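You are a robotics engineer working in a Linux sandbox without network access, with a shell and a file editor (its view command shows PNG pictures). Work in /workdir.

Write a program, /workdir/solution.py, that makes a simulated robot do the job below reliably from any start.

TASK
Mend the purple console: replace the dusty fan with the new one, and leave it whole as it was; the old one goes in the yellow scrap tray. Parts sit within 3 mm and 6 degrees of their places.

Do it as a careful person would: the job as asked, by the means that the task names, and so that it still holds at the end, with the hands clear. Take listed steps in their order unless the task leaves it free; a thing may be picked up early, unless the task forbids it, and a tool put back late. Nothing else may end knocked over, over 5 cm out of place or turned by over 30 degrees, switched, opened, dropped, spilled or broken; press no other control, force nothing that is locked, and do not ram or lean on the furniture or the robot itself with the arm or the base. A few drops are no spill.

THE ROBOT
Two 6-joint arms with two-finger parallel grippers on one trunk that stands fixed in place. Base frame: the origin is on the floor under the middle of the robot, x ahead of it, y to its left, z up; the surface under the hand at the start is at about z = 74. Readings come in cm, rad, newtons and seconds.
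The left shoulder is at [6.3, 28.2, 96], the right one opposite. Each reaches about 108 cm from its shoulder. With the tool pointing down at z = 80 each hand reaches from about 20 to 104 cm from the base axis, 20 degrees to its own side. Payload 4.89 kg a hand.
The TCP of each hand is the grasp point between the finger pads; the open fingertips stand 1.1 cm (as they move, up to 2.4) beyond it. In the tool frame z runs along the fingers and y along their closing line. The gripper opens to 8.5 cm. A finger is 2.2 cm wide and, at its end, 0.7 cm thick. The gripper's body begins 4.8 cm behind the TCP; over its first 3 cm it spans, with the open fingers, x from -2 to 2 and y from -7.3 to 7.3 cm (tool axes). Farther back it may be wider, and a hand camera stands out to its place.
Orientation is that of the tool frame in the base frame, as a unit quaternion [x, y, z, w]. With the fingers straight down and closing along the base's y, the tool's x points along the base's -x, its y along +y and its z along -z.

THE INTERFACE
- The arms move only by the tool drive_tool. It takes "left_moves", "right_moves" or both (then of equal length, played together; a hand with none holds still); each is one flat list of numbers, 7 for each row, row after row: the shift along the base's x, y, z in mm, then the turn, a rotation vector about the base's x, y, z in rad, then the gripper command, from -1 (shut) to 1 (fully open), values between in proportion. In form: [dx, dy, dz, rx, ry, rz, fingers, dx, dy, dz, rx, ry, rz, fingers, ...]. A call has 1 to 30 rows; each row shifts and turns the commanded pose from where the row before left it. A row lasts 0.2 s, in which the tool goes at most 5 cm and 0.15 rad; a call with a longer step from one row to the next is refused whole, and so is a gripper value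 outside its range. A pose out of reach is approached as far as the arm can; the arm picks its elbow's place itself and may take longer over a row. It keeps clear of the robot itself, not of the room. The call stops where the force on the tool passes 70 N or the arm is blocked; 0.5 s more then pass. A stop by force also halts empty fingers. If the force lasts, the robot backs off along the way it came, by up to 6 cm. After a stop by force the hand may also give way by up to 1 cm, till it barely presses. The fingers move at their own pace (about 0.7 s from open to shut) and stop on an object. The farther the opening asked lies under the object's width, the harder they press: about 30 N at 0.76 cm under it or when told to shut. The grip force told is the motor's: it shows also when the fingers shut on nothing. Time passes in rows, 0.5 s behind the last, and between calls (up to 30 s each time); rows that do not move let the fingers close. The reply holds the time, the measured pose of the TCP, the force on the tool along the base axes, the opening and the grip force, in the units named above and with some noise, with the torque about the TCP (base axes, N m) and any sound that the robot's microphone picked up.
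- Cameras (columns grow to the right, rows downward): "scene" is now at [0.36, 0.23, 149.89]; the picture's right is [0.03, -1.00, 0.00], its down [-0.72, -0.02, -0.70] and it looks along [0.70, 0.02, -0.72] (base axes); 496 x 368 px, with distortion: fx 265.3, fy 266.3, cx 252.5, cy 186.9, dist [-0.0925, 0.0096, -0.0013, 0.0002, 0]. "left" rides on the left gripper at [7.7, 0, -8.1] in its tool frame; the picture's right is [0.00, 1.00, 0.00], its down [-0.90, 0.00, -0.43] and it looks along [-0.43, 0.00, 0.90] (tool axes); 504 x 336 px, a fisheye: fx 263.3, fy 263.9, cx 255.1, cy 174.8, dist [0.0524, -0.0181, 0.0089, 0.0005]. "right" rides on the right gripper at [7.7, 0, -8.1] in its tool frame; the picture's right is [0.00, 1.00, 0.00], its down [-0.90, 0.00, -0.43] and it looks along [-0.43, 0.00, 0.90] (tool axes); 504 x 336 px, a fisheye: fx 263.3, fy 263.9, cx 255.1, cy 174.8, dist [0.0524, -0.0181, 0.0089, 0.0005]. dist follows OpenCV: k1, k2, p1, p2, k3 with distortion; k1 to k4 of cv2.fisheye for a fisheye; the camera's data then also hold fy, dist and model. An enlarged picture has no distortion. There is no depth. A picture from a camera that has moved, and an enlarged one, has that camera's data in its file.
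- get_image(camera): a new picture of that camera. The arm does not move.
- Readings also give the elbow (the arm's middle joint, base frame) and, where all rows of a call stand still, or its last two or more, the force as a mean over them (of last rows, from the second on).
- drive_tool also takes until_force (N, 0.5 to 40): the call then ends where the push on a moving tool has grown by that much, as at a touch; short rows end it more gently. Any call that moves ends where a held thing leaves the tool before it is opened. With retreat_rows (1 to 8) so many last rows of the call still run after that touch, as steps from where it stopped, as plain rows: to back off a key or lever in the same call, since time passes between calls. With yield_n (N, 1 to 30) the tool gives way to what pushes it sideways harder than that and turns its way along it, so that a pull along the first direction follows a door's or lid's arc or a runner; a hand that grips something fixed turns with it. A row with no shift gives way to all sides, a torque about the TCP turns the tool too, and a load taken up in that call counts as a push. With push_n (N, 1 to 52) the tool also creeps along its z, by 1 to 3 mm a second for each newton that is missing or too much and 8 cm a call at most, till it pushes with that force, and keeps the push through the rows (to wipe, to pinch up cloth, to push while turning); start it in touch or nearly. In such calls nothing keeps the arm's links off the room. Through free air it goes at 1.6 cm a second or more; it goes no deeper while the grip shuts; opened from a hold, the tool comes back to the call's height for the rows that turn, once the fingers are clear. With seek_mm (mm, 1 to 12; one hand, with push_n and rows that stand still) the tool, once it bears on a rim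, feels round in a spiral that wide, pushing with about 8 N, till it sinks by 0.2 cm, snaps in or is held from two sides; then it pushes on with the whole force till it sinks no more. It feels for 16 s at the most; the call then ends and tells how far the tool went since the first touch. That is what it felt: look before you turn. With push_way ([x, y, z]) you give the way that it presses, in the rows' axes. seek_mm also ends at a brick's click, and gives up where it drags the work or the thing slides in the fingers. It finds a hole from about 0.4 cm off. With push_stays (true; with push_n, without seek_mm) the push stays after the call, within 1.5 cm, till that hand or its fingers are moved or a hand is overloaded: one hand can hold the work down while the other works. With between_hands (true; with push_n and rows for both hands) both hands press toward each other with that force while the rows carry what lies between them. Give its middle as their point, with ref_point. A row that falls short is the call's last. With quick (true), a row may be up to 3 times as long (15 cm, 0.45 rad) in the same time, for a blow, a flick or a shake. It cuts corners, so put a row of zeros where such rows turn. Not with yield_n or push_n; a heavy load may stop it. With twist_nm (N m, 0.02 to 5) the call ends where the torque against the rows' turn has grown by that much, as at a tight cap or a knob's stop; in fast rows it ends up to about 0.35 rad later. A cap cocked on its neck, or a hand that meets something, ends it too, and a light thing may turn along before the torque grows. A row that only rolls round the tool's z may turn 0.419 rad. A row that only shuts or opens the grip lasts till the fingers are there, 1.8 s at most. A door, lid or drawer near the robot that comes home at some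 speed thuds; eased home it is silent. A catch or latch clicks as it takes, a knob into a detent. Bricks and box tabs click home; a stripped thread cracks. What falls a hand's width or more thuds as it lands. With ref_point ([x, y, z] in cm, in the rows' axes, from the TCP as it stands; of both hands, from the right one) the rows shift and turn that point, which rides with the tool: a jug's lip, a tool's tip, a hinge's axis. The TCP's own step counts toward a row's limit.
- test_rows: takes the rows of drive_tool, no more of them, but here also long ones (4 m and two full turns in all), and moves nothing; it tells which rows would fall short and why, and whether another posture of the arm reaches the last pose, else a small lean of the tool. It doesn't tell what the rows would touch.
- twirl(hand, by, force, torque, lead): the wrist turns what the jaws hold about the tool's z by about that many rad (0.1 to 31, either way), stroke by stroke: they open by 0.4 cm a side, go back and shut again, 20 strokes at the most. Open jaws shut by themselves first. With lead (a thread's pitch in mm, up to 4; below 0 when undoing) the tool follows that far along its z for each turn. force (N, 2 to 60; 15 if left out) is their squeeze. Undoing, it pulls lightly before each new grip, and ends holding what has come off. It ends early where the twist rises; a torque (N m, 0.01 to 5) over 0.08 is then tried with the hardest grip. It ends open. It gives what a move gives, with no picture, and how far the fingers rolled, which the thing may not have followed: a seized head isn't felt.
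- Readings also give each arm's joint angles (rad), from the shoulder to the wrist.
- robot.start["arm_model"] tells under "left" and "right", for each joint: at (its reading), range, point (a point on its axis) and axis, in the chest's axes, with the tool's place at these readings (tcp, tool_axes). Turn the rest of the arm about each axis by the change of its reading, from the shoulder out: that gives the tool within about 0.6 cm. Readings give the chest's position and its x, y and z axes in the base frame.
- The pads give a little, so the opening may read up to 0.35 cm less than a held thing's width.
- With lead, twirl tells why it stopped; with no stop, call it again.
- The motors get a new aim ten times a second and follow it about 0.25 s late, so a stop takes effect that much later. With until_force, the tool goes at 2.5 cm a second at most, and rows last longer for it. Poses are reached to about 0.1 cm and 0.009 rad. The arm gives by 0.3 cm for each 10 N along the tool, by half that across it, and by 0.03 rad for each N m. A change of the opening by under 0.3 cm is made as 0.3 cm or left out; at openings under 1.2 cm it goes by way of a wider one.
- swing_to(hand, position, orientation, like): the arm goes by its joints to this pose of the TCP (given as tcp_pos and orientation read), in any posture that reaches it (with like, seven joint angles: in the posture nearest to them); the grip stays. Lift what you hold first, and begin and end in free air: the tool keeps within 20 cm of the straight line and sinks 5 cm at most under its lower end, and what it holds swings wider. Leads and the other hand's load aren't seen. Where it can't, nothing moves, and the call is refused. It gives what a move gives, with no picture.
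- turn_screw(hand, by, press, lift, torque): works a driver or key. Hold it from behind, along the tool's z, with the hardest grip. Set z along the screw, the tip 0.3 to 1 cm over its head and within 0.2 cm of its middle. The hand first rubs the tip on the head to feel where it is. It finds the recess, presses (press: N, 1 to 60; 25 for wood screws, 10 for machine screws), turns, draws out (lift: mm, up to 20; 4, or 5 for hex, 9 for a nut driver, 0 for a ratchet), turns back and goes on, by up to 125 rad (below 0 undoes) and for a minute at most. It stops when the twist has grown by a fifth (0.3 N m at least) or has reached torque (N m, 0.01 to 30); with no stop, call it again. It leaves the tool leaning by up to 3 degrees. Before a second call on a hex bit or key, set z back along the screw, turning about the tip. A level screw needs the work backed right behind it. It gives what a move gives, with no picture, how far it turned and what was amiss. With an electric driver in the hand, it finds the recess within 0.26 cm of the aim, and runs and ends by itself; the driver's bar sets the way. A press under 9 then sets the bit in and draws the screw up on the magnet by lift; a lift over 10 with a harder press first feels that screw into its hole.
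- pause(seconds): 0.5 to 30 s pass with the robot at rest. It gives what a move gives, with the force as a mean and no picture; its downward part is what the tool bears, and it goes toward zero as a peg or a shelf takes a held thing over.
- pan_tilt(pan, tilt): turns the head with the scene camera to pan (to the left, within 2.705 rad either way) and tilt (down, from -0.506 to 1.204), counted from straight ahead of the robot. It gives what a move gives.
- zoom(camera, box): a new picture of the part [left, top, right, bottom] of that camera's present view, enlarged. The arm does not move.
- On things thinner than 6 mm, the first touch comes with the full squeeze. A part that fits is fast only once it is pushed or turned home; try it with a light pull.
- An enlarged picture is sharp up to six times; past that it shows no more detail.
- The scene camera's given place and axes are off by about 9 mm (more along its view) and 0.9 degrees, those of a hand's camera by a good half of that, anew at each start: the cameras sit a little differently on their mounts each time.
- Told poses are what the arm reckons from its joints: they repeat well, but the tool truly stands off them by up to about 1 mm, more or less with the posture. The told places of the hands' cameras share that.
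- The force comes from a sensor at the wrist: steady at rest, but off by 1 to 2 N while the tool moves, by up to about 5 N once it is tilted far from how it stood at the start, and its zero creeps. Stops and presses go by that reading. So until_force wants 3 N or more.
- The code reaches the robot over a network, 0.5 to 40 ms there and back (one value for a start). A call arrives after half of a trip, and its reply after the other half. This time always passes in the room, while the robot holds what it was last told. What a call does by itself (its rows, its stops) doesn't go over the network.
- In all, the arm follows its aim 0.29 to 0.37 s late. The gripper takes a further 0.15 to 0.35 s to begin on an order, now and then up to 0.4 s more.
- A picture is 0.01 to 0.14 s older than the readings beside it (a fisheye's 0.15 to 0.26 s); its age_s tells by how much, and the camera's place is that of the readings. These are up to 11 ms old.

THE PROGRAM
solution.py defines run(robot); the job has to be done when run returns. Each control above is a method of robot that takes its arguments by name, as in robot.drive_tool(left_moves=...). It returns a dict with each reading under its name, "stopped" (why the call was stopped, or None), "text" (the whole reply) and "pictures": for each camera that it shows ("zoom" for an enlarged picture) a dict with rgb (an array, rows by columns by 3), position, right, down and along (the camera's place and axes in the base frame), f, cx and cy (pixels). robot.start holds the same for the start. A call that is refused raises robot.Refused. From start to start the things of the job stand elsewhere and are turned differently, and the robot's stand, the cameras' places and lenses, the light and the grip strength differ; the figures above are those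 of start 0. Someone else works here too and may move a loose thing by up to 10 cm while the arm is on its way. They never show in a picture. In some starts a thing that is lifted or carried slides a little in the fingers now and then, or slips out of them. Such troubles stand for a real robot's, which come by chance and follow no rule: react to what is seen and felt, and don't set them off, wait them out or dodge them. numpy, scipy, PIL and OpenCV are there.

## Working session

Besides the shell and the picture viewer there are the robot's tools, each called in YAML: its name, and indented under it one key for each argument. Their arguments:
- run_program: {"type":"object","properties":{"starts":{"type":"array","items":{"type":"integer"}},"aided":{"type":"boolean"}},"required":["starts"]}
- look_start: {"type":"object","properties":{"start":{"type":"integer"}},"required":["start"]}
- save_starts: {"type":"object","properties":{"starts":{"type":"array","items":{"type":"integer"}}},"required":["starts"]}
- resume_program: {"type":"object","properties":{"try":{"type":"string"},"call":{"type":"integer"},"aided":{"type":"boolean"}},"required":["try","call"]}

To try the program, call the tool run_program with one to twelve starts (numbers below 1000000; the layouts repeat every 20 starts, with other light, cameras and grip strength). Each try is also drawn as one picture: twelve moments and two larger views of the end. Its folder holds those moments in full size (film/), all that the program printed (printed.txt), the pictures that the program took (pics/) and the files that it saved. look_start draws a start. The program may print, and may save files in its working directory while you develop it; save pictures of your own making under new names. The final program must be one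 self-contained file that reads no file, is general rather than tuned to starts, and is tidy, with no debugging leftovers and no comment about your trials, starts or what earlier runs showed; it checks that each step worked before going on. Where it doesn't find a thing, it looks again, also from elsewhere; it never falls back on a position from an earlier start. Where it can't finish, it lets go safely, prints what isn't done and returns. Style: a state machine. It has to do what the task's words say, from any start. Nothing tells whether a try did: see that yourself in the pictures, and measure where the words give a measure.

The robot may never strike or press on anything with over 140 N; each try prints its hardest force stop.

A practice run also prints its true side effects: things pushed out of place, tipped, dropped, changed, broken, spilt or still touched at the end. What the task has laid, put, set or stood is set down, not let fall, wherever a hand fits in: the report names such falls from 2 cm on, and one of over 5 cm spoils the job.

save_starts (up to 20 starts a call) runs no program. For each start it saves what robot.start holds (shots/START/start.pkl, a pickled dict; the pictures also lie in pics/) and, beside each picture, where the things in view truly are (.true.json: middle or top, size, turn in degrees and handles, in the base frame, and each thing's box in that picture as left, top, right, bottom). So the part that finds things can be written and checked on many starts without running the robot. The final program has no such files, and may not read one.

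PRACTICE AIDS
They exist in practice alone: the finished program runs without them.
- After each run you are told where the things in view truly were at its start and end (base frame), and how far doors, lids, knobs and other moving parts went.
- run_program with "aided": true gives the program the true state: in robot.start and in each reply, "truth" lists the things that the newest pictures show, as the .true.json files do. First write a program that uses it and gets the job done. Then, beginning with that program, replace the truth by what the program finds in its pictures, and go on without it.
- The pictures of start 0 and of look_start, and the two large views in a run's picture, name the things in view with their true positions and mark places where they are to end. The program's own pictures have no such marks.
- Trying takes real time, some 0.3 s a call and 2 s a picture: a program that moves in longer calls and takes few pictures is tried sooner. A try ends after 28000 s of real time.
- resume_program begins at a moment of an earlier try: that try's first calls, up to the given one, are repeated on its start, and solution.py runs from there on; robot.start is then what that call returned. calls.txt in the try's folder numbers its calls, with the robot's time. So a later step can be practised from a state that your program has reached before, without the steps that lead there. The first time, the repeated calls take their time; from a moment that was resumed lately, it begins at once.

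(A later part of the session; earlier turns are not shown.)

```bash
cd /workdir && wc -l src/*.py tools/*.py && cat src/z_job.py
```

```text
   91 src/a_geom.py
  151 src/b_shapes.py
  229 src/c_view.py
  169 src/d_things.py
  174 src/e_hand.py
  660 src/z_job.py
   43 tools/base.py
    5 tools/build.py
   18 tools/colours.py
   69 tools/debug_tail.py
   86 tools/dev.py
   29 tools/drop_tail.py
    3 tools/end.py
   16 tools/mont.py
   27 tools/replay.py
   28 tools/stats.py
    3 tools/sub.py
 1801 total


# -------------------------------------------------------------------------------------------------
# The job
# -------------------------------------------------------------------------------------------------

TABLE_HEIGHT = 74.0  # roughly; a touch on the cover gives the true heights
LEFT_REST = pose(42.0, 48.0, 104.0) @ DOWN
RIGHT_ASIDE = pose(45.0, -40.0, 104.0) @ DOWN
TRAVEL_HEIGHT = 11.0  # of the empty hand's TCP over the mat
HOVER = 3.0  # from this far over its grip a part is inspected
CLEARANCE = 1.2  # of a carried part over what it passes
MOUTH = 1.0  # at this height over its seat a part touches nothing yet
BURDEN = 4.0  # N: more than any part weighs, and less than the case does
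TRIES = 10  # how often each step may grip, drag, unclip or recover

# The left fingertips, leaning by 30 degrees, against the front of the case, in the case's frame.
BRACE = pose(-8.25, 0.0, 2.65) @ rigid(turn=(0, np.radians(-30), 0)) @ DOWN
BRACE_OPENING = 5.0

# Yaw, sideways shift and height of the right hand's looks at the cover that calibrate its camera.
CALIBRATION_LOOKS = [(0, 0, 17), (0, 6, 9), (0, -6, 9), (90, -6, 14), (90, 5, 9)]


class State(Enum):
    SURVEY = auto()     # find the mat and what stands on it with the scene camera
    CALIBRATE = auto()  # measure the console, and how the hand camera sits on its mount
    PREPARE = auto()    # make sure of where the step's part is to go
    LOCATE = auto()     # find the part and bring the hand over it
    INSPECT = auto()    # see from close by whether the step is done
    DRAG = auto()       # slide a part away from what leaves no room for the fingers
    GRIP = auto()
    UNCLIP = auto()     # pull a clipped part off
    LIFT = auto()
    PARK = auto()       # lay the part on the table
    SCRAP = auto()      # lay it in the tray
    FIT = auto()        # set it into the case
    PRESS = auto()      # push a part that sits in place into its clips
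    RECOVER = auto()
    FINISH = auto()
    GIVE_UP = auto()
    END = auto()


class Repair:
    """The state machine. Each state is the method of its name, which returns the next state."""

    def __init__(self, robot):
        self.robot = robot
        self.left, self.right = Hand(robot, "left", self.listen), Hand(robot, "right", self.listen)
        self.head, self.eye = Camera(robot, "scene"), Camera(robot, "right")
        self.eye_in_tool = inverse(self.right.pose) @ camera_pose(self.eye.lens)

        self.mat, self.case, self.tray = make_mat(), make_case(), make_tray()
        self.cover, self.duct, self.bracket = layers = [make_cover(), make_duct(), make_bracket()]
        self.old_fan, self.new_fan = make_fan("dusty fan", OLD_FAN, pale), make_fan("new fan", NEW_FAN, green)
        self.things = [self.case, self.tray, *layers, self.old_fan, self.new_fan]

        self.plan = [(part, State.PARK) for part in layers] + [(self.old_fan, State.SCRAP)]
        self.plan += [(part, State.FIT) for part in [self.new_fan] + layers[::-1]]
        self.step, self.tries = 0, Counter()
        self.mat_top = TABLE_HEIGHT + MAT_THICKNESS
        self.held = None  # the gripped part's pose in the tool's frame
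        self.unloaded = 0.0  # the upward force that the empty hand read before its grip
        self.calibrated = self.pressed = False

    @property
    def part(self):
        return self.plan[self.step][0]

    @property
    def task(self):
        return self.plan[self.step][1]

    def run(self):
        state = State.SURVEY
        while state is not State.END:
            try:
                state = getattr(self, state.name.lower())()
            except Mishap as mishap:
                print(f"{state.name.lower()}, {self.part.name}: {mishap}")
                state = State.RECOVER
            if state in (State.GRIP, State.DRAG, State.UNCLIP, State.RECOVER):
                self.tries[self.step, state] += 1
                if self.tries[self.step, state] > TRIES:
                    state = State.GIVE_UP

    def listen(self, sounds):
        for word in sounds.replace(",", " ").split():
            if self.part.clipped and word in ("snap", "pop"):
                self.part.fast = word == "snap"

    # ----- The states -----

    def survey(self):
        self.left.move(LEFT_REST)
        for pan in (None, 0.0, 0.5, -0.5):
            if pan is not None:
                self.right.move(RIGHT_ASIDE)
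                self.robot.pan_tilt(pan=pan, tilt=0.8)
            if self.survey_mat():
                return State.CALIBRATE
        raise Mishap("no purple console is in sight")

    def calibrate(self):
        cover, surveyed, sightings = self.cover, self.cover.pose, []
        for yaw, aside, height in CALIBRATION_LOOKS:
            self.travel(self.viewpoint(cover.pose, cover.pose[2, 3] + COVER.face + height, yaw, aside), 0.0)
            view = self.look(cover, margin=2.5 if sightings else 5.0)
            view.blinds = self.right.boxes()
            T = recognise(view, cover, cover.pose, 6.0, cover.pose[2, 3] + np.arange(-2.0, 2.1), LOOSE)
            if T is None:
                raise Mishap("the hand camera doesn't show it")
            sightings.append((view, T))
            self.eye.mount, T, misfit = mount_from(sightings, cover.pose, 0.2)
            cover.put(T)
        if misfit > 1.5:
            raise Mishap("its pictures disagree")

        rise = self.touch_part()
        self.eye.mount, T, _ = mount_from(sightings, raised(cover.pose, rise), 0.001)
        self.mat_top = T[2, 3] - cover.seat[2, 3]
        self.note(cover, T)
        self.calibrated = True

        # The scene camera has misplaced the other things by about as much as the cover.
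        for thing in (self.mat, self.tray, self.new_fan):
            if thing.relative is not None:
                thing.put(at_height(pose(*(T - surveyed)[:2, 3]) @ thing.pose, self.mat_top))
        self.travel(self.viewpoint(self.mat.pose, self.mat_top + 22.0, 0), 0.0)
        self.sight(self.mat, self.look(self.mat))
        return State.PREPARE

    def prepare(self):
        target = {State.SCRAP: self.tray, State.FIT: self.case}.get(self.task)
        if self.in_view(target) and not target.trusted:
            self.hunt(target)
        return State.LOCATE

    def locate(self):
        part = self.part
        if part.relative is None:
            self.hunt(part)
        for _ in range(4):
            tool, opening = self.best_grip(part.pose)
            self.travel(self.standoff(tool), opening)
            holder = self.in_view(part.holder)
            view = self.look(part, holder, margin=2.0 if part.trusted else 4.0)
            holder_lost = holder and not self.sight(holder, view)
            if self.sight(part, view):
                self.hover(*self.best_grip(part.pose))
                return State.INSPECT
            self.hunt(holder if holder_lost else part)
        raise Mishap("it isn't seen from close by")

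    def inspect(self):
        part = self.part
        holder = self.in_view(part.holder) if self.task is State.FIT else None
        view = self.look(part, holder)
        if holder:
            self.sight(holder, view)
        if not self.sight(part, view):
            raise Mishap("it isn't under the hand")
        if self.step_done():
            return self.advance()
        if self.task is State.FIT and self.seated() and not self.pressed:
            return State.PRESS
        return State.GRIP if self.way_out() is None else State.DRAG

    def drag(self):
        right, shift = self.right, self.way_out()
        self.touch_part()
        right.push(steps(right.aim, shift @ right.aim, 0.4), 5.0)
        self.note(self.part, shift @ self.part.pose)
        return State.LOCATE

    def grip(self):
        part, right = self.part, self.right
        tool, opening = self.best_grip(part.pose)
        self.hover(tool, opening)
        self.unloaded, self.pressed = right.force[2], False
        if right.feel(tool, 6.0, 0.5):
            raise Mishap("the fingers met something on the way down")
        self.held = inverse(right.pose) @ part.pose
        right.grip(part.width)
        return State.UNCLIP if part.fast else State.LIFT

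    def unclip(self):
        part, right = self.part, self.right
        start, tries = right.aim, self.tries[self.step, State.UNCLIP] - 1
        if part is self.cover:
            self.brace(aside=(0.0, 4.0, -4.0)[tries % 3], squeeze=min(0.3 + 0.1 * tries, 0.6))
        for _ in range(8):
            right.move(raised(right.aim, 0.15))
            if not part.fast:
                break
        if part.fast and self.burdened():
            right.move(start, 0.2)
            raise Mishap("it doesn't come off")
        part.fast = False
        if part is self.cover:
            right.move(at_height(start, right.aim[2, 3]))
            self.unbrace()
        return State.LIFT

    def lift(self):
        part, right = self.part, self.right
        from_case, start = part.holder is self.case, right.aim
        if all(right.feel(raised(start, MOUTH), 5.0, 0.3) for _ in range(3)) or self.burdened():
            right.move(start, 0.3)
            if not (part.clipped and self.seated()):
                raise Mishap("it sticks")
            part.fast = True
            return State.UNCLIP if self.task is State.PARK else self.let_go()
        self.uncover()
        self.look_at_load()
        if self.task is State.FIT and (from_case or not self.grip_suits_seat()):
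            return State.PARK
        return self.task

    def park(self):
        spot = self.free_spot()
        self.carry(spot)
        self.look_at_load()
        self.set_down(spot)
        state = self.let_go()
        if self.task is State.FIT:
            # What lies under this part in the case may have been disturbed: see to that again.
            self.step, state = self.step - 1, State.PREPARE
        return state

    def scrap(self):
        self.carry(self.place_in_tray())
        self.look_at_load(self.tray)
        if self.set_down(self.place_in_tray()) > 0.8:
            raise Mishap("it doesn't reach the tray's floor")
        return self.let_go()

    def fit(self):
        part, right = self.part, self.right
        self.carry(self.case.pose @ part.seat)
        # Feeling round can shift the case, which then can't be seen under the cover: that gets one go.
        for _ in range(1 if part is self.cover else 3):
            if right.feel(raised(self.aim_at_seat(), MOUTH), 5.0, 0.4):
                raise Mishap("something is in its way")
            tool = self.aim_at_seat()
            right.settle(raised(tool, MOUTH), tolerance=0.05)
            right.feel(raised(tool, -0.5), 4.0, 0.15)
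            if self.load_seated():
                break
            right.push([right.aim] * 3, 8.0, seek_mm=4.0)
            if self.load_seated():
                break
            right.move(raised(right.aim, MOUTH), 0.5)
        else:
            raise Mishap("it doesn't go in")
        if part.clipped and not part.fast:
            self.push_home()
        return self.let_go()

    def press(self):
        self.pressed = True
        self.touch_part()
        self.push_home()
        return State.LOCATE

    def recover(self):
        part, right = self.part, self.right
        self.unbrace()
        if not self.calibrated:
            right.move(raised(right.aim, 5.0))
            return State.SURVEY
        right.read(self.robot.pause(seconds=0.5))
        if right.holds() and not part.fast:
            right.feel(raised(right.aim, MOUTH), 8.0, 0.3)
            self.look_at_load()
            return State.PARK
        self.release()
        part.trusted = False
        return State.PREPARE

    def finish(self):
        self.withdraw()
        print("The new fan is in, the console is closed, and the dusty fan lies in the scrap tray.")
        return State.END

    def give_up(self):
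        for action in (self.unbrace, self.release, self.withdraw):
            try:
                action()
            except Mishap as mishap:
                print(f"while stopping: {mishap}")
        verbs = {State.PARK: "take out", State.SCRAP: "scrap", State.FIT: "fit"}
        print("Not done: " + ", ".join(f"{verbs[task]} the {part.name}" for part, task in self.plan[self.step:]))
        return State.END

    # ----- What is known -----

    @property
    def table_top(self):
        return self.mat_top - MAT_THICKNESS

    def advance(self):
        if self.step + 1 == len(self.plan):
            return State.FINISH
        self.step, self.pressed = self.step + 1, False
        return State.PREPARE

    def step_done(self):
        part = self.part
        if self.task is State.PARK:
            return self.clear_of([self.case, self.tray], part.pose)
        if self.task is State.SCRAP:
            return self.tray.covers(part.pose, -2.0) and part.pose[2, 3] < self.mat_top + TRAY_FLOOR + 0.4
        return self.seated() and part.fast == part.clipped

    def seated(self):
        return self.part.shape.offset(self.part.pose, self.case.pose @ self.part.seat) < 0.3

    def clear_of(self, things, T):
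        """Whether the part, lying at T, leaves room for the fingers between itself and these things."""
        boxes = [t.shape.box(t.pose) for t in things if t is not self.part and t.relative is not None]
        return not any(over(self.part.shape.underside(T), box, 3.0).any() for box in boxes)

    def burdened(self):
        """Whether the hand bears more than the part alone."""
        return self.unloaded - self.right.weigh()[2] > BURDEN

    def in_view(self, thing):
        """The thing, unless it is the case with the cover on it."""
        return None if thing is self.cover.holder is self.case else thing

    def note(self, thing, T):
        """Note where a thing has been seen."""
        if thing is self.cover and thing.fast:
            self.case.put(levelled(T, self.mat_top))
        holders = [h for h in (self.case, self.tray) if isinstance(thing, Part) and h.covers(T)]
        thing.put(T, *holders[:1])
        thing.trusted = True

    def uncover(self):
        """Taking a part out of the case lays bare the next one, which is expected in its seat."""
        if self.task is State.PARK:
            beneath = self.plan[self.step + 1][0]
            if beneath.relative is None:
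                beneath.put(self.case.pose @ beneath.seat, self.case)

    def ground(self, part, T):
        """The height at which a part would lie flat here."""
        if self.case.covers(T):
            return self.mat_top + part.seat[2, 3]
        if self.tray.covers(T):
< truncated lines 372-387 >
...    patch = largest_patch(points, cv2.dilate(mask.astype(np.uint8), None))
        if patch is None or not 30 < patch_pose(patch, 0.0)[1] < 70:
            return False
        self.mat.put(patch_pose(patch, self.mat_top)[0])
        view = self.head.look(view.told, MAT.corners(self.mat.pose, 10.0))
        for thing, z in ((self.cover, self.cover.seat[2, 3]), (self.tray, 0.0), (self.new_fan, 0.0)):
            middle = np.array([*self.mat.pose[:2, 3], self.mat_top + z + 0.7 * thing.shape.face])
            points, image, seen = view.plan(middle, MAT.radius, 6)
            mask = thing.colour(*image.transpose(2, 0, 1)) & seen & over(points, MAT.box(self.mat.pose))
            patch, thing.relative = largest_patch(points, mask), None
            if patch is not None:
                T = patch_pose(patch, self.mat_top + z)[0]
                thing.put(T if thing is self.cover else pose(*T[:3, 3], yaw_of(self.mat.pose)))
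        return self.cover.relative is not None

    def look(self, *things, margin=1.5):
        """A view of these things by the right hand's camera; small ones get a wider margin."""
        corners = [t.shape.corners(t.pose, max(margin, 7.0 - t.shape.radius)) for t in things if t]
        return self.eye.look(self.right.pose @ self.eye_in_tool, np.vstack(corners))

    def blinds(self, thing):
        others = [t for t in self.things if t is not thing and (t.trusted or t.holder is thing)]
        return self.right.boxes() + [box for other in others for box in other.boxes()]

    def sight(self, thing, view, guess=None, radius=5.0):
        """Look for a thing in a view, and note its pose; tells whether it was seen."""
        guess = thing.pose if guess is None else guess
        view.blinds = self.blinds(thing)
        if not isinstance(thing, Part):
            T = recognise(view, thing, levelled(guess, self.mat_top), radius, [self.mat_top], LYING)
        else:
            T = recognise(view, thing, guess, radius, self.mat_top + np.arange(-0.7, 5.0, 0.9), LOOSE)
            if T is not None and thing.shape.offset(T, levelled(T, self.ground(thing, T))) < 0.2:
                T = fit(view, thing.shape, levelled(T, self.ground(thing, T)), LYING, reaches=(4, 3, 2))
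        if T is None:
            thing.trusted = False
            return False
        if thing is self.duct and self.task is State.PARK and thing.holder and not thing.trusted:
            self.orient_case(T)
        self.note(thing, T)
        return True

    def orient_case(self, duct):
        """Case and cover look the same either way round; the duct's opening shows the fan's end."""
        if abs(wrapped(yaw_of(duct) - yaw_of(self.case.pose))) > 90:
            self.case.put(self.case.pose @ pose(yaw=180))
            self.cover.put(self.cover.pose @ pose(yaw=180))

    def hunt(self, thing):
        """Search for a thing from higher up: where it was, round about there, and along the mat."""
        last = self.mat.pose if thing.relative is None else thing.pose
        places = [(last, 0, 0, 0), (last, 0, 0, 90), (last, 0, 13, 0), (last, 0, -13, 0), (last, -13, 0, 0)]
        places += [(self.mat.pose, x, y, 0) for x in (0, -20) for y in (-18, 0, 18)]
        far_edge = MAT.corners(self.mat.pose)[:, 0].max()
        for T, x, y, yaw in places:
            guess = pose(min(T[0, 3] + x, far_edge - 7.0), T[1, 3] + y, self.mat_top, yaw_of(last))
            self.travel(self.viewpoint(guess, self.mat_top + 20.0, yaw), FULL_OPENING)
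            area = carried(guess, spots((-14, 14), (-14, 14), 0.0))
            if self.sight(thing, self.eye.look(self.right.pose @ self.eye_in_tool, area), guess, 13.0):
                return
        self.tries[self.step, State.RECOVER] += 3
        raise Mishap(f"the {thing.name} is nowhere to be seen")

    def look_at_load(self, target=None):
        """Measure how the part sits in the fingers and, in the same picture, where its target is.

        Tells whether the part was made out; if not, it is taken to sit as it did before.
        """
        part, right = self.part, self.right
        right.follow([right.aim] * 2)
        part.put(right.pose @ self.held)
        view = self.look(part, target)
        view.blinds = right.boxes()
        held = recognise_gripped(view, part, right.pose, self.held)
        if held is not None:
            self.held = held
            part.put(right.pose @ held)
        if target and not self.sight(target, view):
            raise Mishap(f"the {target.name} isn't where it was")
        return held is not None

    def look_at_seat(self):
        """Measure the held part, and the case unless the cover hides it."""
        if not self.look_at_load(None if self.part is self.cover else self.case):
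            raise Mishap("it isn't seen in the fingers")

    def aim_at_seat(self):
        """The tool's pose that puts the held part into its seat."""
        self.look_at_seat()
        if not self.grip_suits_seat():
            raise Mishap("it has slid too far in the fingers")
        return self.case.pose @ self.part.seat @ inverse(self.held)

    def load_seated(self):
        """Whether the held part is down in its seat, or rests on its clips."""
        self.look_at_seat()
        part, seat = self.part, self.case.pose @ self.part.seat
        if part is self.cover and close(part.pose, seat, 1.5, 6.0):
            seat = levelled(part.pose, seat[2, 3])  # only in its seat does it lie so low and so level
        rest = 0.12 if part.clipped and not part.fast else 0.0
        if part.shape.offset(part.pose, raised(seat, rest)) > 0.25:
            return False
        if part is self.cover:
            self.case.put(seat @ inverse(part.seat))
        return True

    # ----- Choosing poses -----

    def tool_at(self, T):
        """The tool pointing down onto a pose, the way round that keeps its camera toward the robot."""
        middle = 9.0 + 0.08 * heading(self.right.aim)  # in doubt, the way round that it is now
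        return T @ pose(yaw=wrapped(yaw_of(T), middle, 180) - yaw_of(T)) @ DOWN

    def viewpoint(self, T, z, yaw, aside=0.0):
        """A pose of the tool at height z from which its camera sees T clear of the fingers."""
        ahead = 7.7 - 0.2 * (z + 8.1 - T[2, 3])
        return self.right.within_reach(pose(T[0, 3], T[1, 3], z, yaw) @ pose(ahead, aside) @ DOWN, T)

    def standoff(self, tool):
        return self.right.within_reach(tool @ pose(z=-max(6.0, self.mat_top + TRAVEL_HEIGHT - tool[2, 3])), tool)

    def holding_at(self, T):
        """The tool's pose that holds the part at T, or as near to that as the arm reaches."""
        return self.right.within_reach(T @ inverse(self.held), T)

    def clashes(self, tool, opening):
        """How many points of the open fingers would be in something other than the part."""
        points = carried(tool, finger_points(opening, tip_reach(self.part.width)))
        return int(np.sum(headroom(points, self.obstacles(), 0.1) < -0.12))

    def best_grip(self, T):
        """The tool's pose and the opening that leave the fingers most room at the part, if it lies at T."""
        part, options = self.part, []
        for x, y, yaw in part.grips:
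            for rise, play in ((0.0, 1.3), (0.0, 0.7), (0.3, 0.7)):
                tool = self.tool_at(T @ pose(x, y, part.tips + rise + tip_reach(part.width), yaw))
                options.append((self.right.within_reach(tool, T), part.width + play))
        return min(options, key=lambda option: self.clashes(*option))

    def way_out(self):
        """For a loose part that the fingers can't get at, a short shift that is free and gives them room."""
        part, obstacles = self.part, self.obstacles()
        if part.fast or self.seated() or not self.clashes(*self.best_grip(part.pose)):
            return None

        def blocked(T):
            return np.sum(headroom(part.shape.underside(T), obstacles, 0.0) < -0.3)

        for length in (1.5, 3.0):
            for angle in np.radians((180, 0, 90, 270, 135, 225, 45, 315)):
                shift = pose(length * np.cos(angle), length * np.sin(angle))
                T = shift @ part.pose
                if blocked(T) <= blocked(part.pose) and not self.clashes(*self.best_grip(T)):
                    return shift
        return None

    def grip_suits_seat(self):
        tool = self.case.pose @ self.part.seat @ inverse(self.held)
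        return -tool[2, 2] > np.cos(np.radians(15)) and not self.clashes(tool, self.part.width + 0.5)

    def free_spot(self):
        """A place on the table before the mat with room round the part for the fingers."""
        part, yaw = self.part, yaw_of(self.case.pose)
        front = MAT.corners(self.mat.pose)[:, 0].min() - 3.0 - part.shape.corners(pose(yaw=yaw))[:, 0].max()
        shifts = sorted(((x, y) for x in (0, -4, -8) for y in range(-30, 31, 2)), key=lambda s: abs(s[1]) - 3 * s[0])
        for x, y in shifts:
            spot = pose(front + x, self.case.pose[1, 3] + part.aside + y, self.table_top, yaw)
            if self.clear_of(self.things, spot) and abs(spot[1, 3] - self.mat.pose[1, 3]) < MAT.size[1] / 2 + 3:
                return spot
        raise Mishap("there is no room on the table")

    def place_in_tray(self):
        """The middle of the tray's floor, with the held part square to the tray."""
        yaw = wrapped(yaw_of(self.tray.pose), yaw_of(self.part.pose), 90)
        return pose(self.tray.pose[0, 3], self.tray.pose[1, 3], self.mat_top + TRAY_FLOOR, yaw)

    # ----- Moving -----

    def travel(self, goal, opening):
        """Take the empty hand to a goal high over the work."""
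        right = self.right
        low = self.mat_top + TRAVEL_HEIGHT - right.aim[2, 3]
        if low > 0.5:
            right.move(right.aim @ pose(z=-low), 2.5)
        right.opening = opening
        right.settle(goal)

    def hover(self, tool, opening):
        """Bring the open fingers to rest just over a grip."""
        right, goal = self.right, tool @ pose(z=-HOVER)
        if not close(goal, at_height(right.aim, goal[2, 3]), 1.5, 15.0):
            self.travel(self.standoff(tool), opening)
        right.opening = opening
        right.settle(goal, tolerance=0.07)

    def touch_part(self):
        """Set the shut fingertips on the part's middle; gives how much higher it is than it was seen."""
        part, right = self.part, self.right
        tool = self.tool_at(part.pose @ pose(z=part.shape.size[2] + tip_reach(0.0), yaw=part.grips[0][2]))
        tool = right.within_reach(tool, part.pose)
        right.open(0.0)
        right.settle(tool @ pose(z=-1.5))
        if not right.feel(tool @ pose(z=1.5), 4.0, 0.15):
            raise Mishap("the fingers don't touch it")
        return right.pose[2, 3] - tool[2, 3]

    def withdraw(self):
        self.right.move(self.right.aim @ pose(z=-12.0))

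    def carry(self, goal):
        """Take the held part over a goal, at a clearance over whatever is beneath.

        Between the table and the mat it goes round a corner, so as to pass over nothing else.
        """
        right, part = self.right, self.part
        near, far = sorted((part.pose, goal), key=lambda T: T[0, 3])
        corner = [pose(near[0, 3], far[1, 3], 0.0, yaw_of(goal))] if far[0, 3] - near[0, 3] > 12.0 else []
        path = [right.aim]
        for station in corner + [goal]:
            path += steps(path[-1], self.holding_at(levelled(station, part.pose[2, 3])), 2.0)
        load = np.vstack([part.shape.underside(self.held), finger_points(part.width, tip_reach(part.width))[::7]])
        obstacles = self.obstacles()
        needed = np.array([T[2, 3] + CLEARANCE - headroom(carried(T, load), obstacles, 1.5).min() for T in path])
        rows_apart = np.abs(np.subtract.outer(np.arange(len(path)), np.arange(len(path))))
        heights = np.max(needed - 2.0 * np.maximum(rows_apart - 1, 0), axis=1)
        heights[0] = max(heights[0], path[0][2, 3])
        path = [at_height(T, z) for T, z in zip(path, heights)]
        right.move(path[0], 1.5)
        right.follow([T for A, B in zip(path, path[1:]) for T in steps(A, B, 3.0)])

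    def set_down(self, spot):
        """Lower the held part onto a spot till it touches; gives how much too early it did."""
        right, tool = self.right, self.holding_at(spot)
        tool = raised(tool, spot[2, 3] - self.part.shape.underside(tool @ self.held)[:, 2].min())
        if not right.feel(raised(tool, 0.7), 5.0, 0.5) and not right.feel(raised(tool, -2.0), 4.0, 0.2):
            raise Mishap("it doesn't come to rest")
        return right.pose[2, 3] - tool[2, 3]

    def push_home(self):
        """Push down till the part's clips snap in."""
        right, start = self.right, self.right.aim
        for force in (26.0, 40.0):
            right.feel(raised(start, -0.035 * force - 0.4), force, 0.12)
            right.move(at_height(start, right.pose[2, 3]), 0.3)
            if self.part.fast:
                return

    def let_go(self):
        """Open the fingers as far as there is room, and draw them back to look at the part."""
        part, right = self.part, self.right
        T = right.pose @ self.held
        self.note(part, levelled(T, self.ground(part, T)))
        right.open(right.gap + (0.6 if self.clashes(right.pose, right.gap + 1.1) else 1.1))
        goal = right.aim @ pose(z=-HOVER)
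        right.drive(steps(right.aim, goal, 1.5) + [goal, goal])
        return State.INSPECT

    def release(self):
        """End a grip. Whatever is between the fingers is first lowered onto what is beneath."""
        right = self.right
        if right.load_width:
            right.load_width = 0.0
            if right.gap > 0.3:
                right.feel(raised(right.aim, -10.0), 4.0, 0.3)
            self.let_go()

    def brace(self, aside, squeeze):
        """Clamp the case between the left fingertips and the right hand's hold on the cover."""
        left, right = self.left, self.right
        front = levelled(self.case.pose, self.mat_top)
        front = front @ pose(yaw=wrapped(yaw_of(front), 0, 180) - yaw_of(front))
        left.opening = BRACE_OPENING
        left.move(front @ pose(-10.0, aside, 12.0) @ BRACE)
        left.move(front @ pose(-3.5, aside, 3.0) @ BRACE)
        left.settle(front @ pose(-1.5, aside, 0.0) @ BRACE, 1.0, 0.08)
        if not left.feel(front @ pose(1.5, aside, 0.0) @ BRACE, 4.0, 0.15):
            raise Mishap("the left hand doesn't touch the case")
        push = pose(*squeeze * front[:2, 0])
        left.move(push @ left.aim)
        right.move(inverse(push) @ right.aim)

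    def unbrace(self):
        """Take the left hand back from the case to its resting place."""
        left = self.left
        if left.aim[2, 3] < self.mat_top + 8.0:
            left.move(pose(x=-1.5) @ left.aim, 0.75)
            left.move(pose(-9.0, 0.0, 12.0) @ left.aim)
        if not close(left.aim, LEFT_REST, 1.0, 5.0):
            left.move(LEFT_REST)


def run(robot):
    Repair(robot).run()
```

```bash
cd /workdir && cat src/a_geom.py src/b_shapes.py
```

```text
"""Replace the fan of the purple console.

The right hand does the work and finds each part with its own camera, by fitting the part's edges to
enlarged pictures. The left hand only holds the case down while the cover is pulled off its clips.
The state machine that runs the job is the class Repair at the end.
"""
from collections import Counter
from enum import Enum, auto

import cv2
import numpy as np
from scipy.optimize import least_squares
from scipy.spatial.transform import Rotation

# -------------------------------------------------------------------------------------------------
# Poses: 4 x 4 matrices, lengths in cm. Boxes: (pose, low corner, high corner).
# -------------------------------------------------------------------------------------------------

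DOWN = np.diag([-1.0, 1.0, -1.0, 1.0])  # fingers straight down, the hand camera on the -x side


def pose(x=0.0, y=0.0, z=0.0, yaw=0.0):
    """A level pose; yaw in degrees."""
    c, s = np.cos(np.radians(yaw)), np.sin(np.radians(yaw))
    return np.array([[c, -s, 0, x], [s, c, 0, y], [0, 0, 1, z], [0, 0, 0, 1.0]])


def rigid(shift=(0, 0, 0), turn=(0, 0, 0)):
    """A pose from a shift and a rotation vector."""
    T = np.eye(4)
    T[:3, :3] = Rotation.from_rotvec(turn).as_matrix()
    T[:3, 3] = shift
    return T


def inverse(T):
    U = np.eye(4)
    U[:3, :3] = T[:3, :3].T
    U[:3, 3] = -T[:3, :3].T @ T[:3, 3]
    return U


def carried(T, points):
    return np.asarray(points) @ T[:3, :3].T + T[:3, 3]


def spots(xs, ys, z):
    return np.array([(x, y, z) for x in xs for y in ys], float)


def raised(T, dz):
    return pose(z=dz) @ T


def at_height(T, z):
    return raised(T, z - T[2, 3])


def turn_of(T):
    return Rotation.from_matrix(T[:3, :3]).as_rotvec()


def yaw_of(T):
    return np.degrees(np.arctan2(T[1, 0] - T[0, 1], T[0, 0] + T[1, 1]))


def levelled(T, z):
    return pose(T[0, 3], T[1, 3], z, yaw_of(T))


def wrapped(degrees, middle=0.0, period=360.0):
    """The equivalent angle that lies nearest to middle."""
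    return middle + (degrees - middle + period / 2) % period - period / 2


def close(A, B, distance, degrees):
    D = inverse(A) @ B
    return np.linalg.norm(D[:3, 3]) < distance and np.degrees(np.linalg.norm(turn_of(D))) < degrees


def over(points, box, margin=0.0):
    """Which points lie over or under a box that is widened by margin."""
    T, low, high = box
    xy = carried(inverse(T), points)[..., :2]
    return np.all((xy > low[:2] - margin) & (xy < high[:2] + margin), axis=-1)


def headroom(points, boxes, margin):
    """For each point, its height over the highest of the boxes there."""
    tops = [np.where(over(points, box, margin), box[0][2, 3] + box[2][2], -np.inf) for box in boxes]
    return points[:, 2] - np.max(tops, axis=0)


# -------------------------------------------------------------------------------------------------
# Shapes. A shape's frame is the middle of its underside, with the axes of the console's case:
# y runs along the case, from the heat sink to the fan.
# -------------------------------------------------------------------------------------------------

SPACING = 0.25  # of the points along an edge


def rectangle(hx, hy, radius, far_radius=None):
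    """Points and outward normals of a rounded rectangle; far_radius is that of its +y corners."""
    far_radius = radius if far_radius is None else far_radius
    corners = [(1, 1, far_radius), (-1, 1, far_radius), (-1, -1, radius), (1, -1, radius)]
    points, normals = [], []
    for k, (sx, sy, r) in enumerate(corners):
        middle = np.array([sx * (hx - r), sy * (hy - r)])
        for t in fractions(r * np.pi / 2):
            normals.append([np.cos((k + t) * np.pi / 2), np.sin((k + t) * np.pi / 2)])
            points.append(middle + r * np.array(normals[-1]))
        tx, ty, tr = corners[(k + 1) % 4]
        out = np.array([np.cos((k + 1) * np.pi / 2), np.sin((k + 1) * np.pi / 2)])
        a, b = middle + r * out, np.array([tx * (hx - tr), ty * (hy - tr)]) + tr * out
        for t in fractions(np.linalg.norm(b - a)):
            points.append(a + t * (b - a))
            normals.append(out)
    return np.array(points), np.array(normals)


def fractions(length):
    n = int(round(length / SPACING))
    return (np.arange(n) + 0.5) / max(n, 1)


def ring(radius):
    angles = np.linspace(0, 2 * np.pi, max(12, int(2 * np.pi * radius / SPACING)), endpoint=False)
    normals = np.c_[np.cos(angles), np.sin(angles)]
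    return radius * normals, normals


def copies(outline, *middles):
    points, normals = outline
    return np.vstack([points + middle for middle in middles]), np.tile(normals, (len(middles), 1))


def lines(*ends):
    points, normals = [], []
    for a, b in np.array(ends, float):
        length = np.linalg.norm(b - a)
        for t in np.linspace(0.2, 0.8, max(4, int(length / SPACING / 2))):
            points.append(a + t * (b - a))
            normals.append(np.array([b[1] - a[1], a[0] - b[0]]) / length)
    return np.array(points), np.array(normals)


def basin(hx, hy, height, wall, floor):
    """The solids of an open box."""
    return [((-hx, -hy, 0), (wall - hx, hy, height)), ((hx - wall, -hy, 0), (hx, hy, height)),
            ((-hx, -hy, 0), (hx, wall - hy, height)), ((-hx, hy - wall, 0), (hx, hy, height)),
            ((wall - hx, wall - hy, 0), (hx - wall, hy - wall, floor))]


def posts(radius, height, *middles):
    return [((x - radius, y - radius, 0), (x + radius, y + radius, height)) for x, y in middles]


class Shape:
    """The edges by which a thing is recognised, and the room that it takes.

    Each edge is (outline, height, foot). One with a foot is a wall that goes down to that height
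    and shows its lower edge too, where it faces the camera. The first edge bounds the top face,
    and the last dim ones may be lost in shadow.
    The shape repeats after a turn by period, and nearly does after each move in look_alikes.
    A hollow shape lists its solids as (low corner, high corner); they can hide its own edges.
    """

    def __init__(self, size, edges, dim=0, period=360, look_alikes=(), solids=()):
        self.size, self.period, self.look_alikes = np.array(size, float), period, look_alikes
        self.solids, self.face = np.array(solids, float), edges[0][1]
        points, normals, twins, groups = [], [], [], []
        for k, ((xy, normal), height, foot) in enumerate(edges):
            for z, twin in [(height, height)] if foot is None else [(height, foot), (foot, height)]:
                points.append(np.c_[xy, np.full(len(xy), z)])
                normals.append(np.c_[normal, np.zeros(len(xy))])
                twins.append(np.full(len(xy), twin - z))
                groups.append(4 * k + 2 * (twin > z) + (len(xy) > 60) * (np.abs(normal[:, 0]) > 0.707))
        self.points, self.normals = np.vstack(points), np.vstack(normals)
        self.tangents = np.cross([0.0, 0.0, 1.0], self.normals)
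        self.to_twin, self.groups = np.concatenate(twins), np.concatenate(groups)
        self.clear_groups = 4 * (len(edges) - dim)  # the groups with lower numbers are the clear ones
        self.least_groups = 0.6 * len(set(self.groups[(self.to_twin <= 0) & (self.groups < self.clear_groups)]))
        self.radius = np.linalg.norm(self.size[:2]) / 2

    def solid_boxes(self, T):
        return [(T, low, high) for low, high in self.solids]

    def box(self, T):
        return T, self.size * (-0.5, -0.5, 0), self.size * (0.5, 0.5, 1)

    def corners(self, T, margin=0.0):
        hx, hy = self.size[:2] / 2 + margin
        return carried(T, [(x, y, z) for x in (-hx, hx) for y in (-hy, hy) for z in (0, self.face)])

    def underside(self, T):
        xs, ys = (np.linspace(-side / 2, side / 2, int(side) + 1) for side in self.size[:2])
        return carried(T, spots(xs, ys, 0.0))

    def turned_like(self, T, other):
        """Of the poses that look the same as T, the one whose yaw is nearest to that of other."""
        return T @ pose(yaw=wrapped(yaw_of(T), yaw_of(other), self.period) - yaw_of(T))

    def offset(self, A, B):
        """How far the corners lie apart at two poses."""
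        return np.linalg.norm(self.corners(A) - self.corners(B), axis=1).max()


BRACKET_POSTS, DUCT_POSTS = [(-3.7, 3.6), (3.7, 3.6)], [(0, -7.2), (0, 7.2)]
HEAT_SINK = ((-2.8, -6.5, 0), (2.8, -0.3, 3.1))
CASE = Shape((12.6, 17.6, 1.8), [
    (rectangle(6.3, 8.8, 1.23), 1.8, 0.0),
    (rectangle(6.025, 8.52, 0.96), 1.8, None),
    (rectangle(5.7, 8.2, 0.5), 0.6, None)],
    dim=1, period=180,
    solids=basin(6.3, 8.8, 1.8, 0.5, 0.6) + [HEAT_SINK]
    + posts(0.4, 2.44, *BRACKET_POSTS) + posts(0.2, 3.0, *BRACKET_POSTS)
    + posts(0.4, 3.2, *DUCT_POSTS) + posts(0.2, 3.9, *DUCT_POSTS))
COVER = Shape((12.6, 17.6, 3.87), [
    (rectangle(6.3, 8.8, 1.23), 2.75, 0.0),
    (rectangle(2.12, 6.52, 0.88), 3.87, 2.75)], period=180)
DUCT = Shape((5.8, 16.0, 0.9), [
    (rectangle(2.9, 8.0, 0.62), 0.9, 0.0),
    (copies(ring(2.09), (0, 3.6)), 0.9, None),
    (copies(ring(0.28), *DUCT_POSTS), 0.9, None),
    (lines(*[((x, -5.6), (x, -0.4)) for x in (-1.88, -1.72, 1.72, 1.88)]), 0.9, None)],
    look_alikes=[pose(yaw=180)])
BRACKET = Shape((8.8, 1.6, 0.75), [
    (rectangle(4.4, 0.8, 0.53), 0.75, 0.0),
    (copies(ring(0.28), (-3.7, 0), (3.7, 0)), 0.75, None)], period=180)
FAN_EDGES = [
    (rectangle(2.78, 2.78, 0.05, 1.4), 1.8, 0.0),
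    (ring(0.75), 1.72, None),
    (lines(((0, -2.7), (0.7, -2.1)), ((-0.7, -2.1), (0, -2.7))), 1.8, None)]
INTAKE = (ring(2.01), 1.8, None)  # on the old fan it is hidden under dust
QUARTER_TURNS = [pose(yaw=yaw) for yaw in (90, 180, 270)]
OLD_FAN = Shape((5.6, 5.6, 1.8), FAN_EDGES, look_alikes=QUARTER_TURNS)
NEW_FAN = Shape((5.6, 5.6, 1.8), FAN_EDGES + [INTAKE], look_alikes=QUARTER_TURNS)
TRAY_FLOOR = 0.4
TRAY = Shape((11.2, 11.2, 2.6), [(rectangle(5.58, 5.58, 0.6), 2.6, 0.0)], period=90,
             solids=basin(5.6, 5.6, 2.6, 0.4, TRAY_FLOOR))
MAT_THICKNESS = 0.7
MAT = Shape((23.0, 52.0, 0.0), [(rectangle(11.5, 26.0, 0.5), 0.0, None)], period=180)  # its top alone
```

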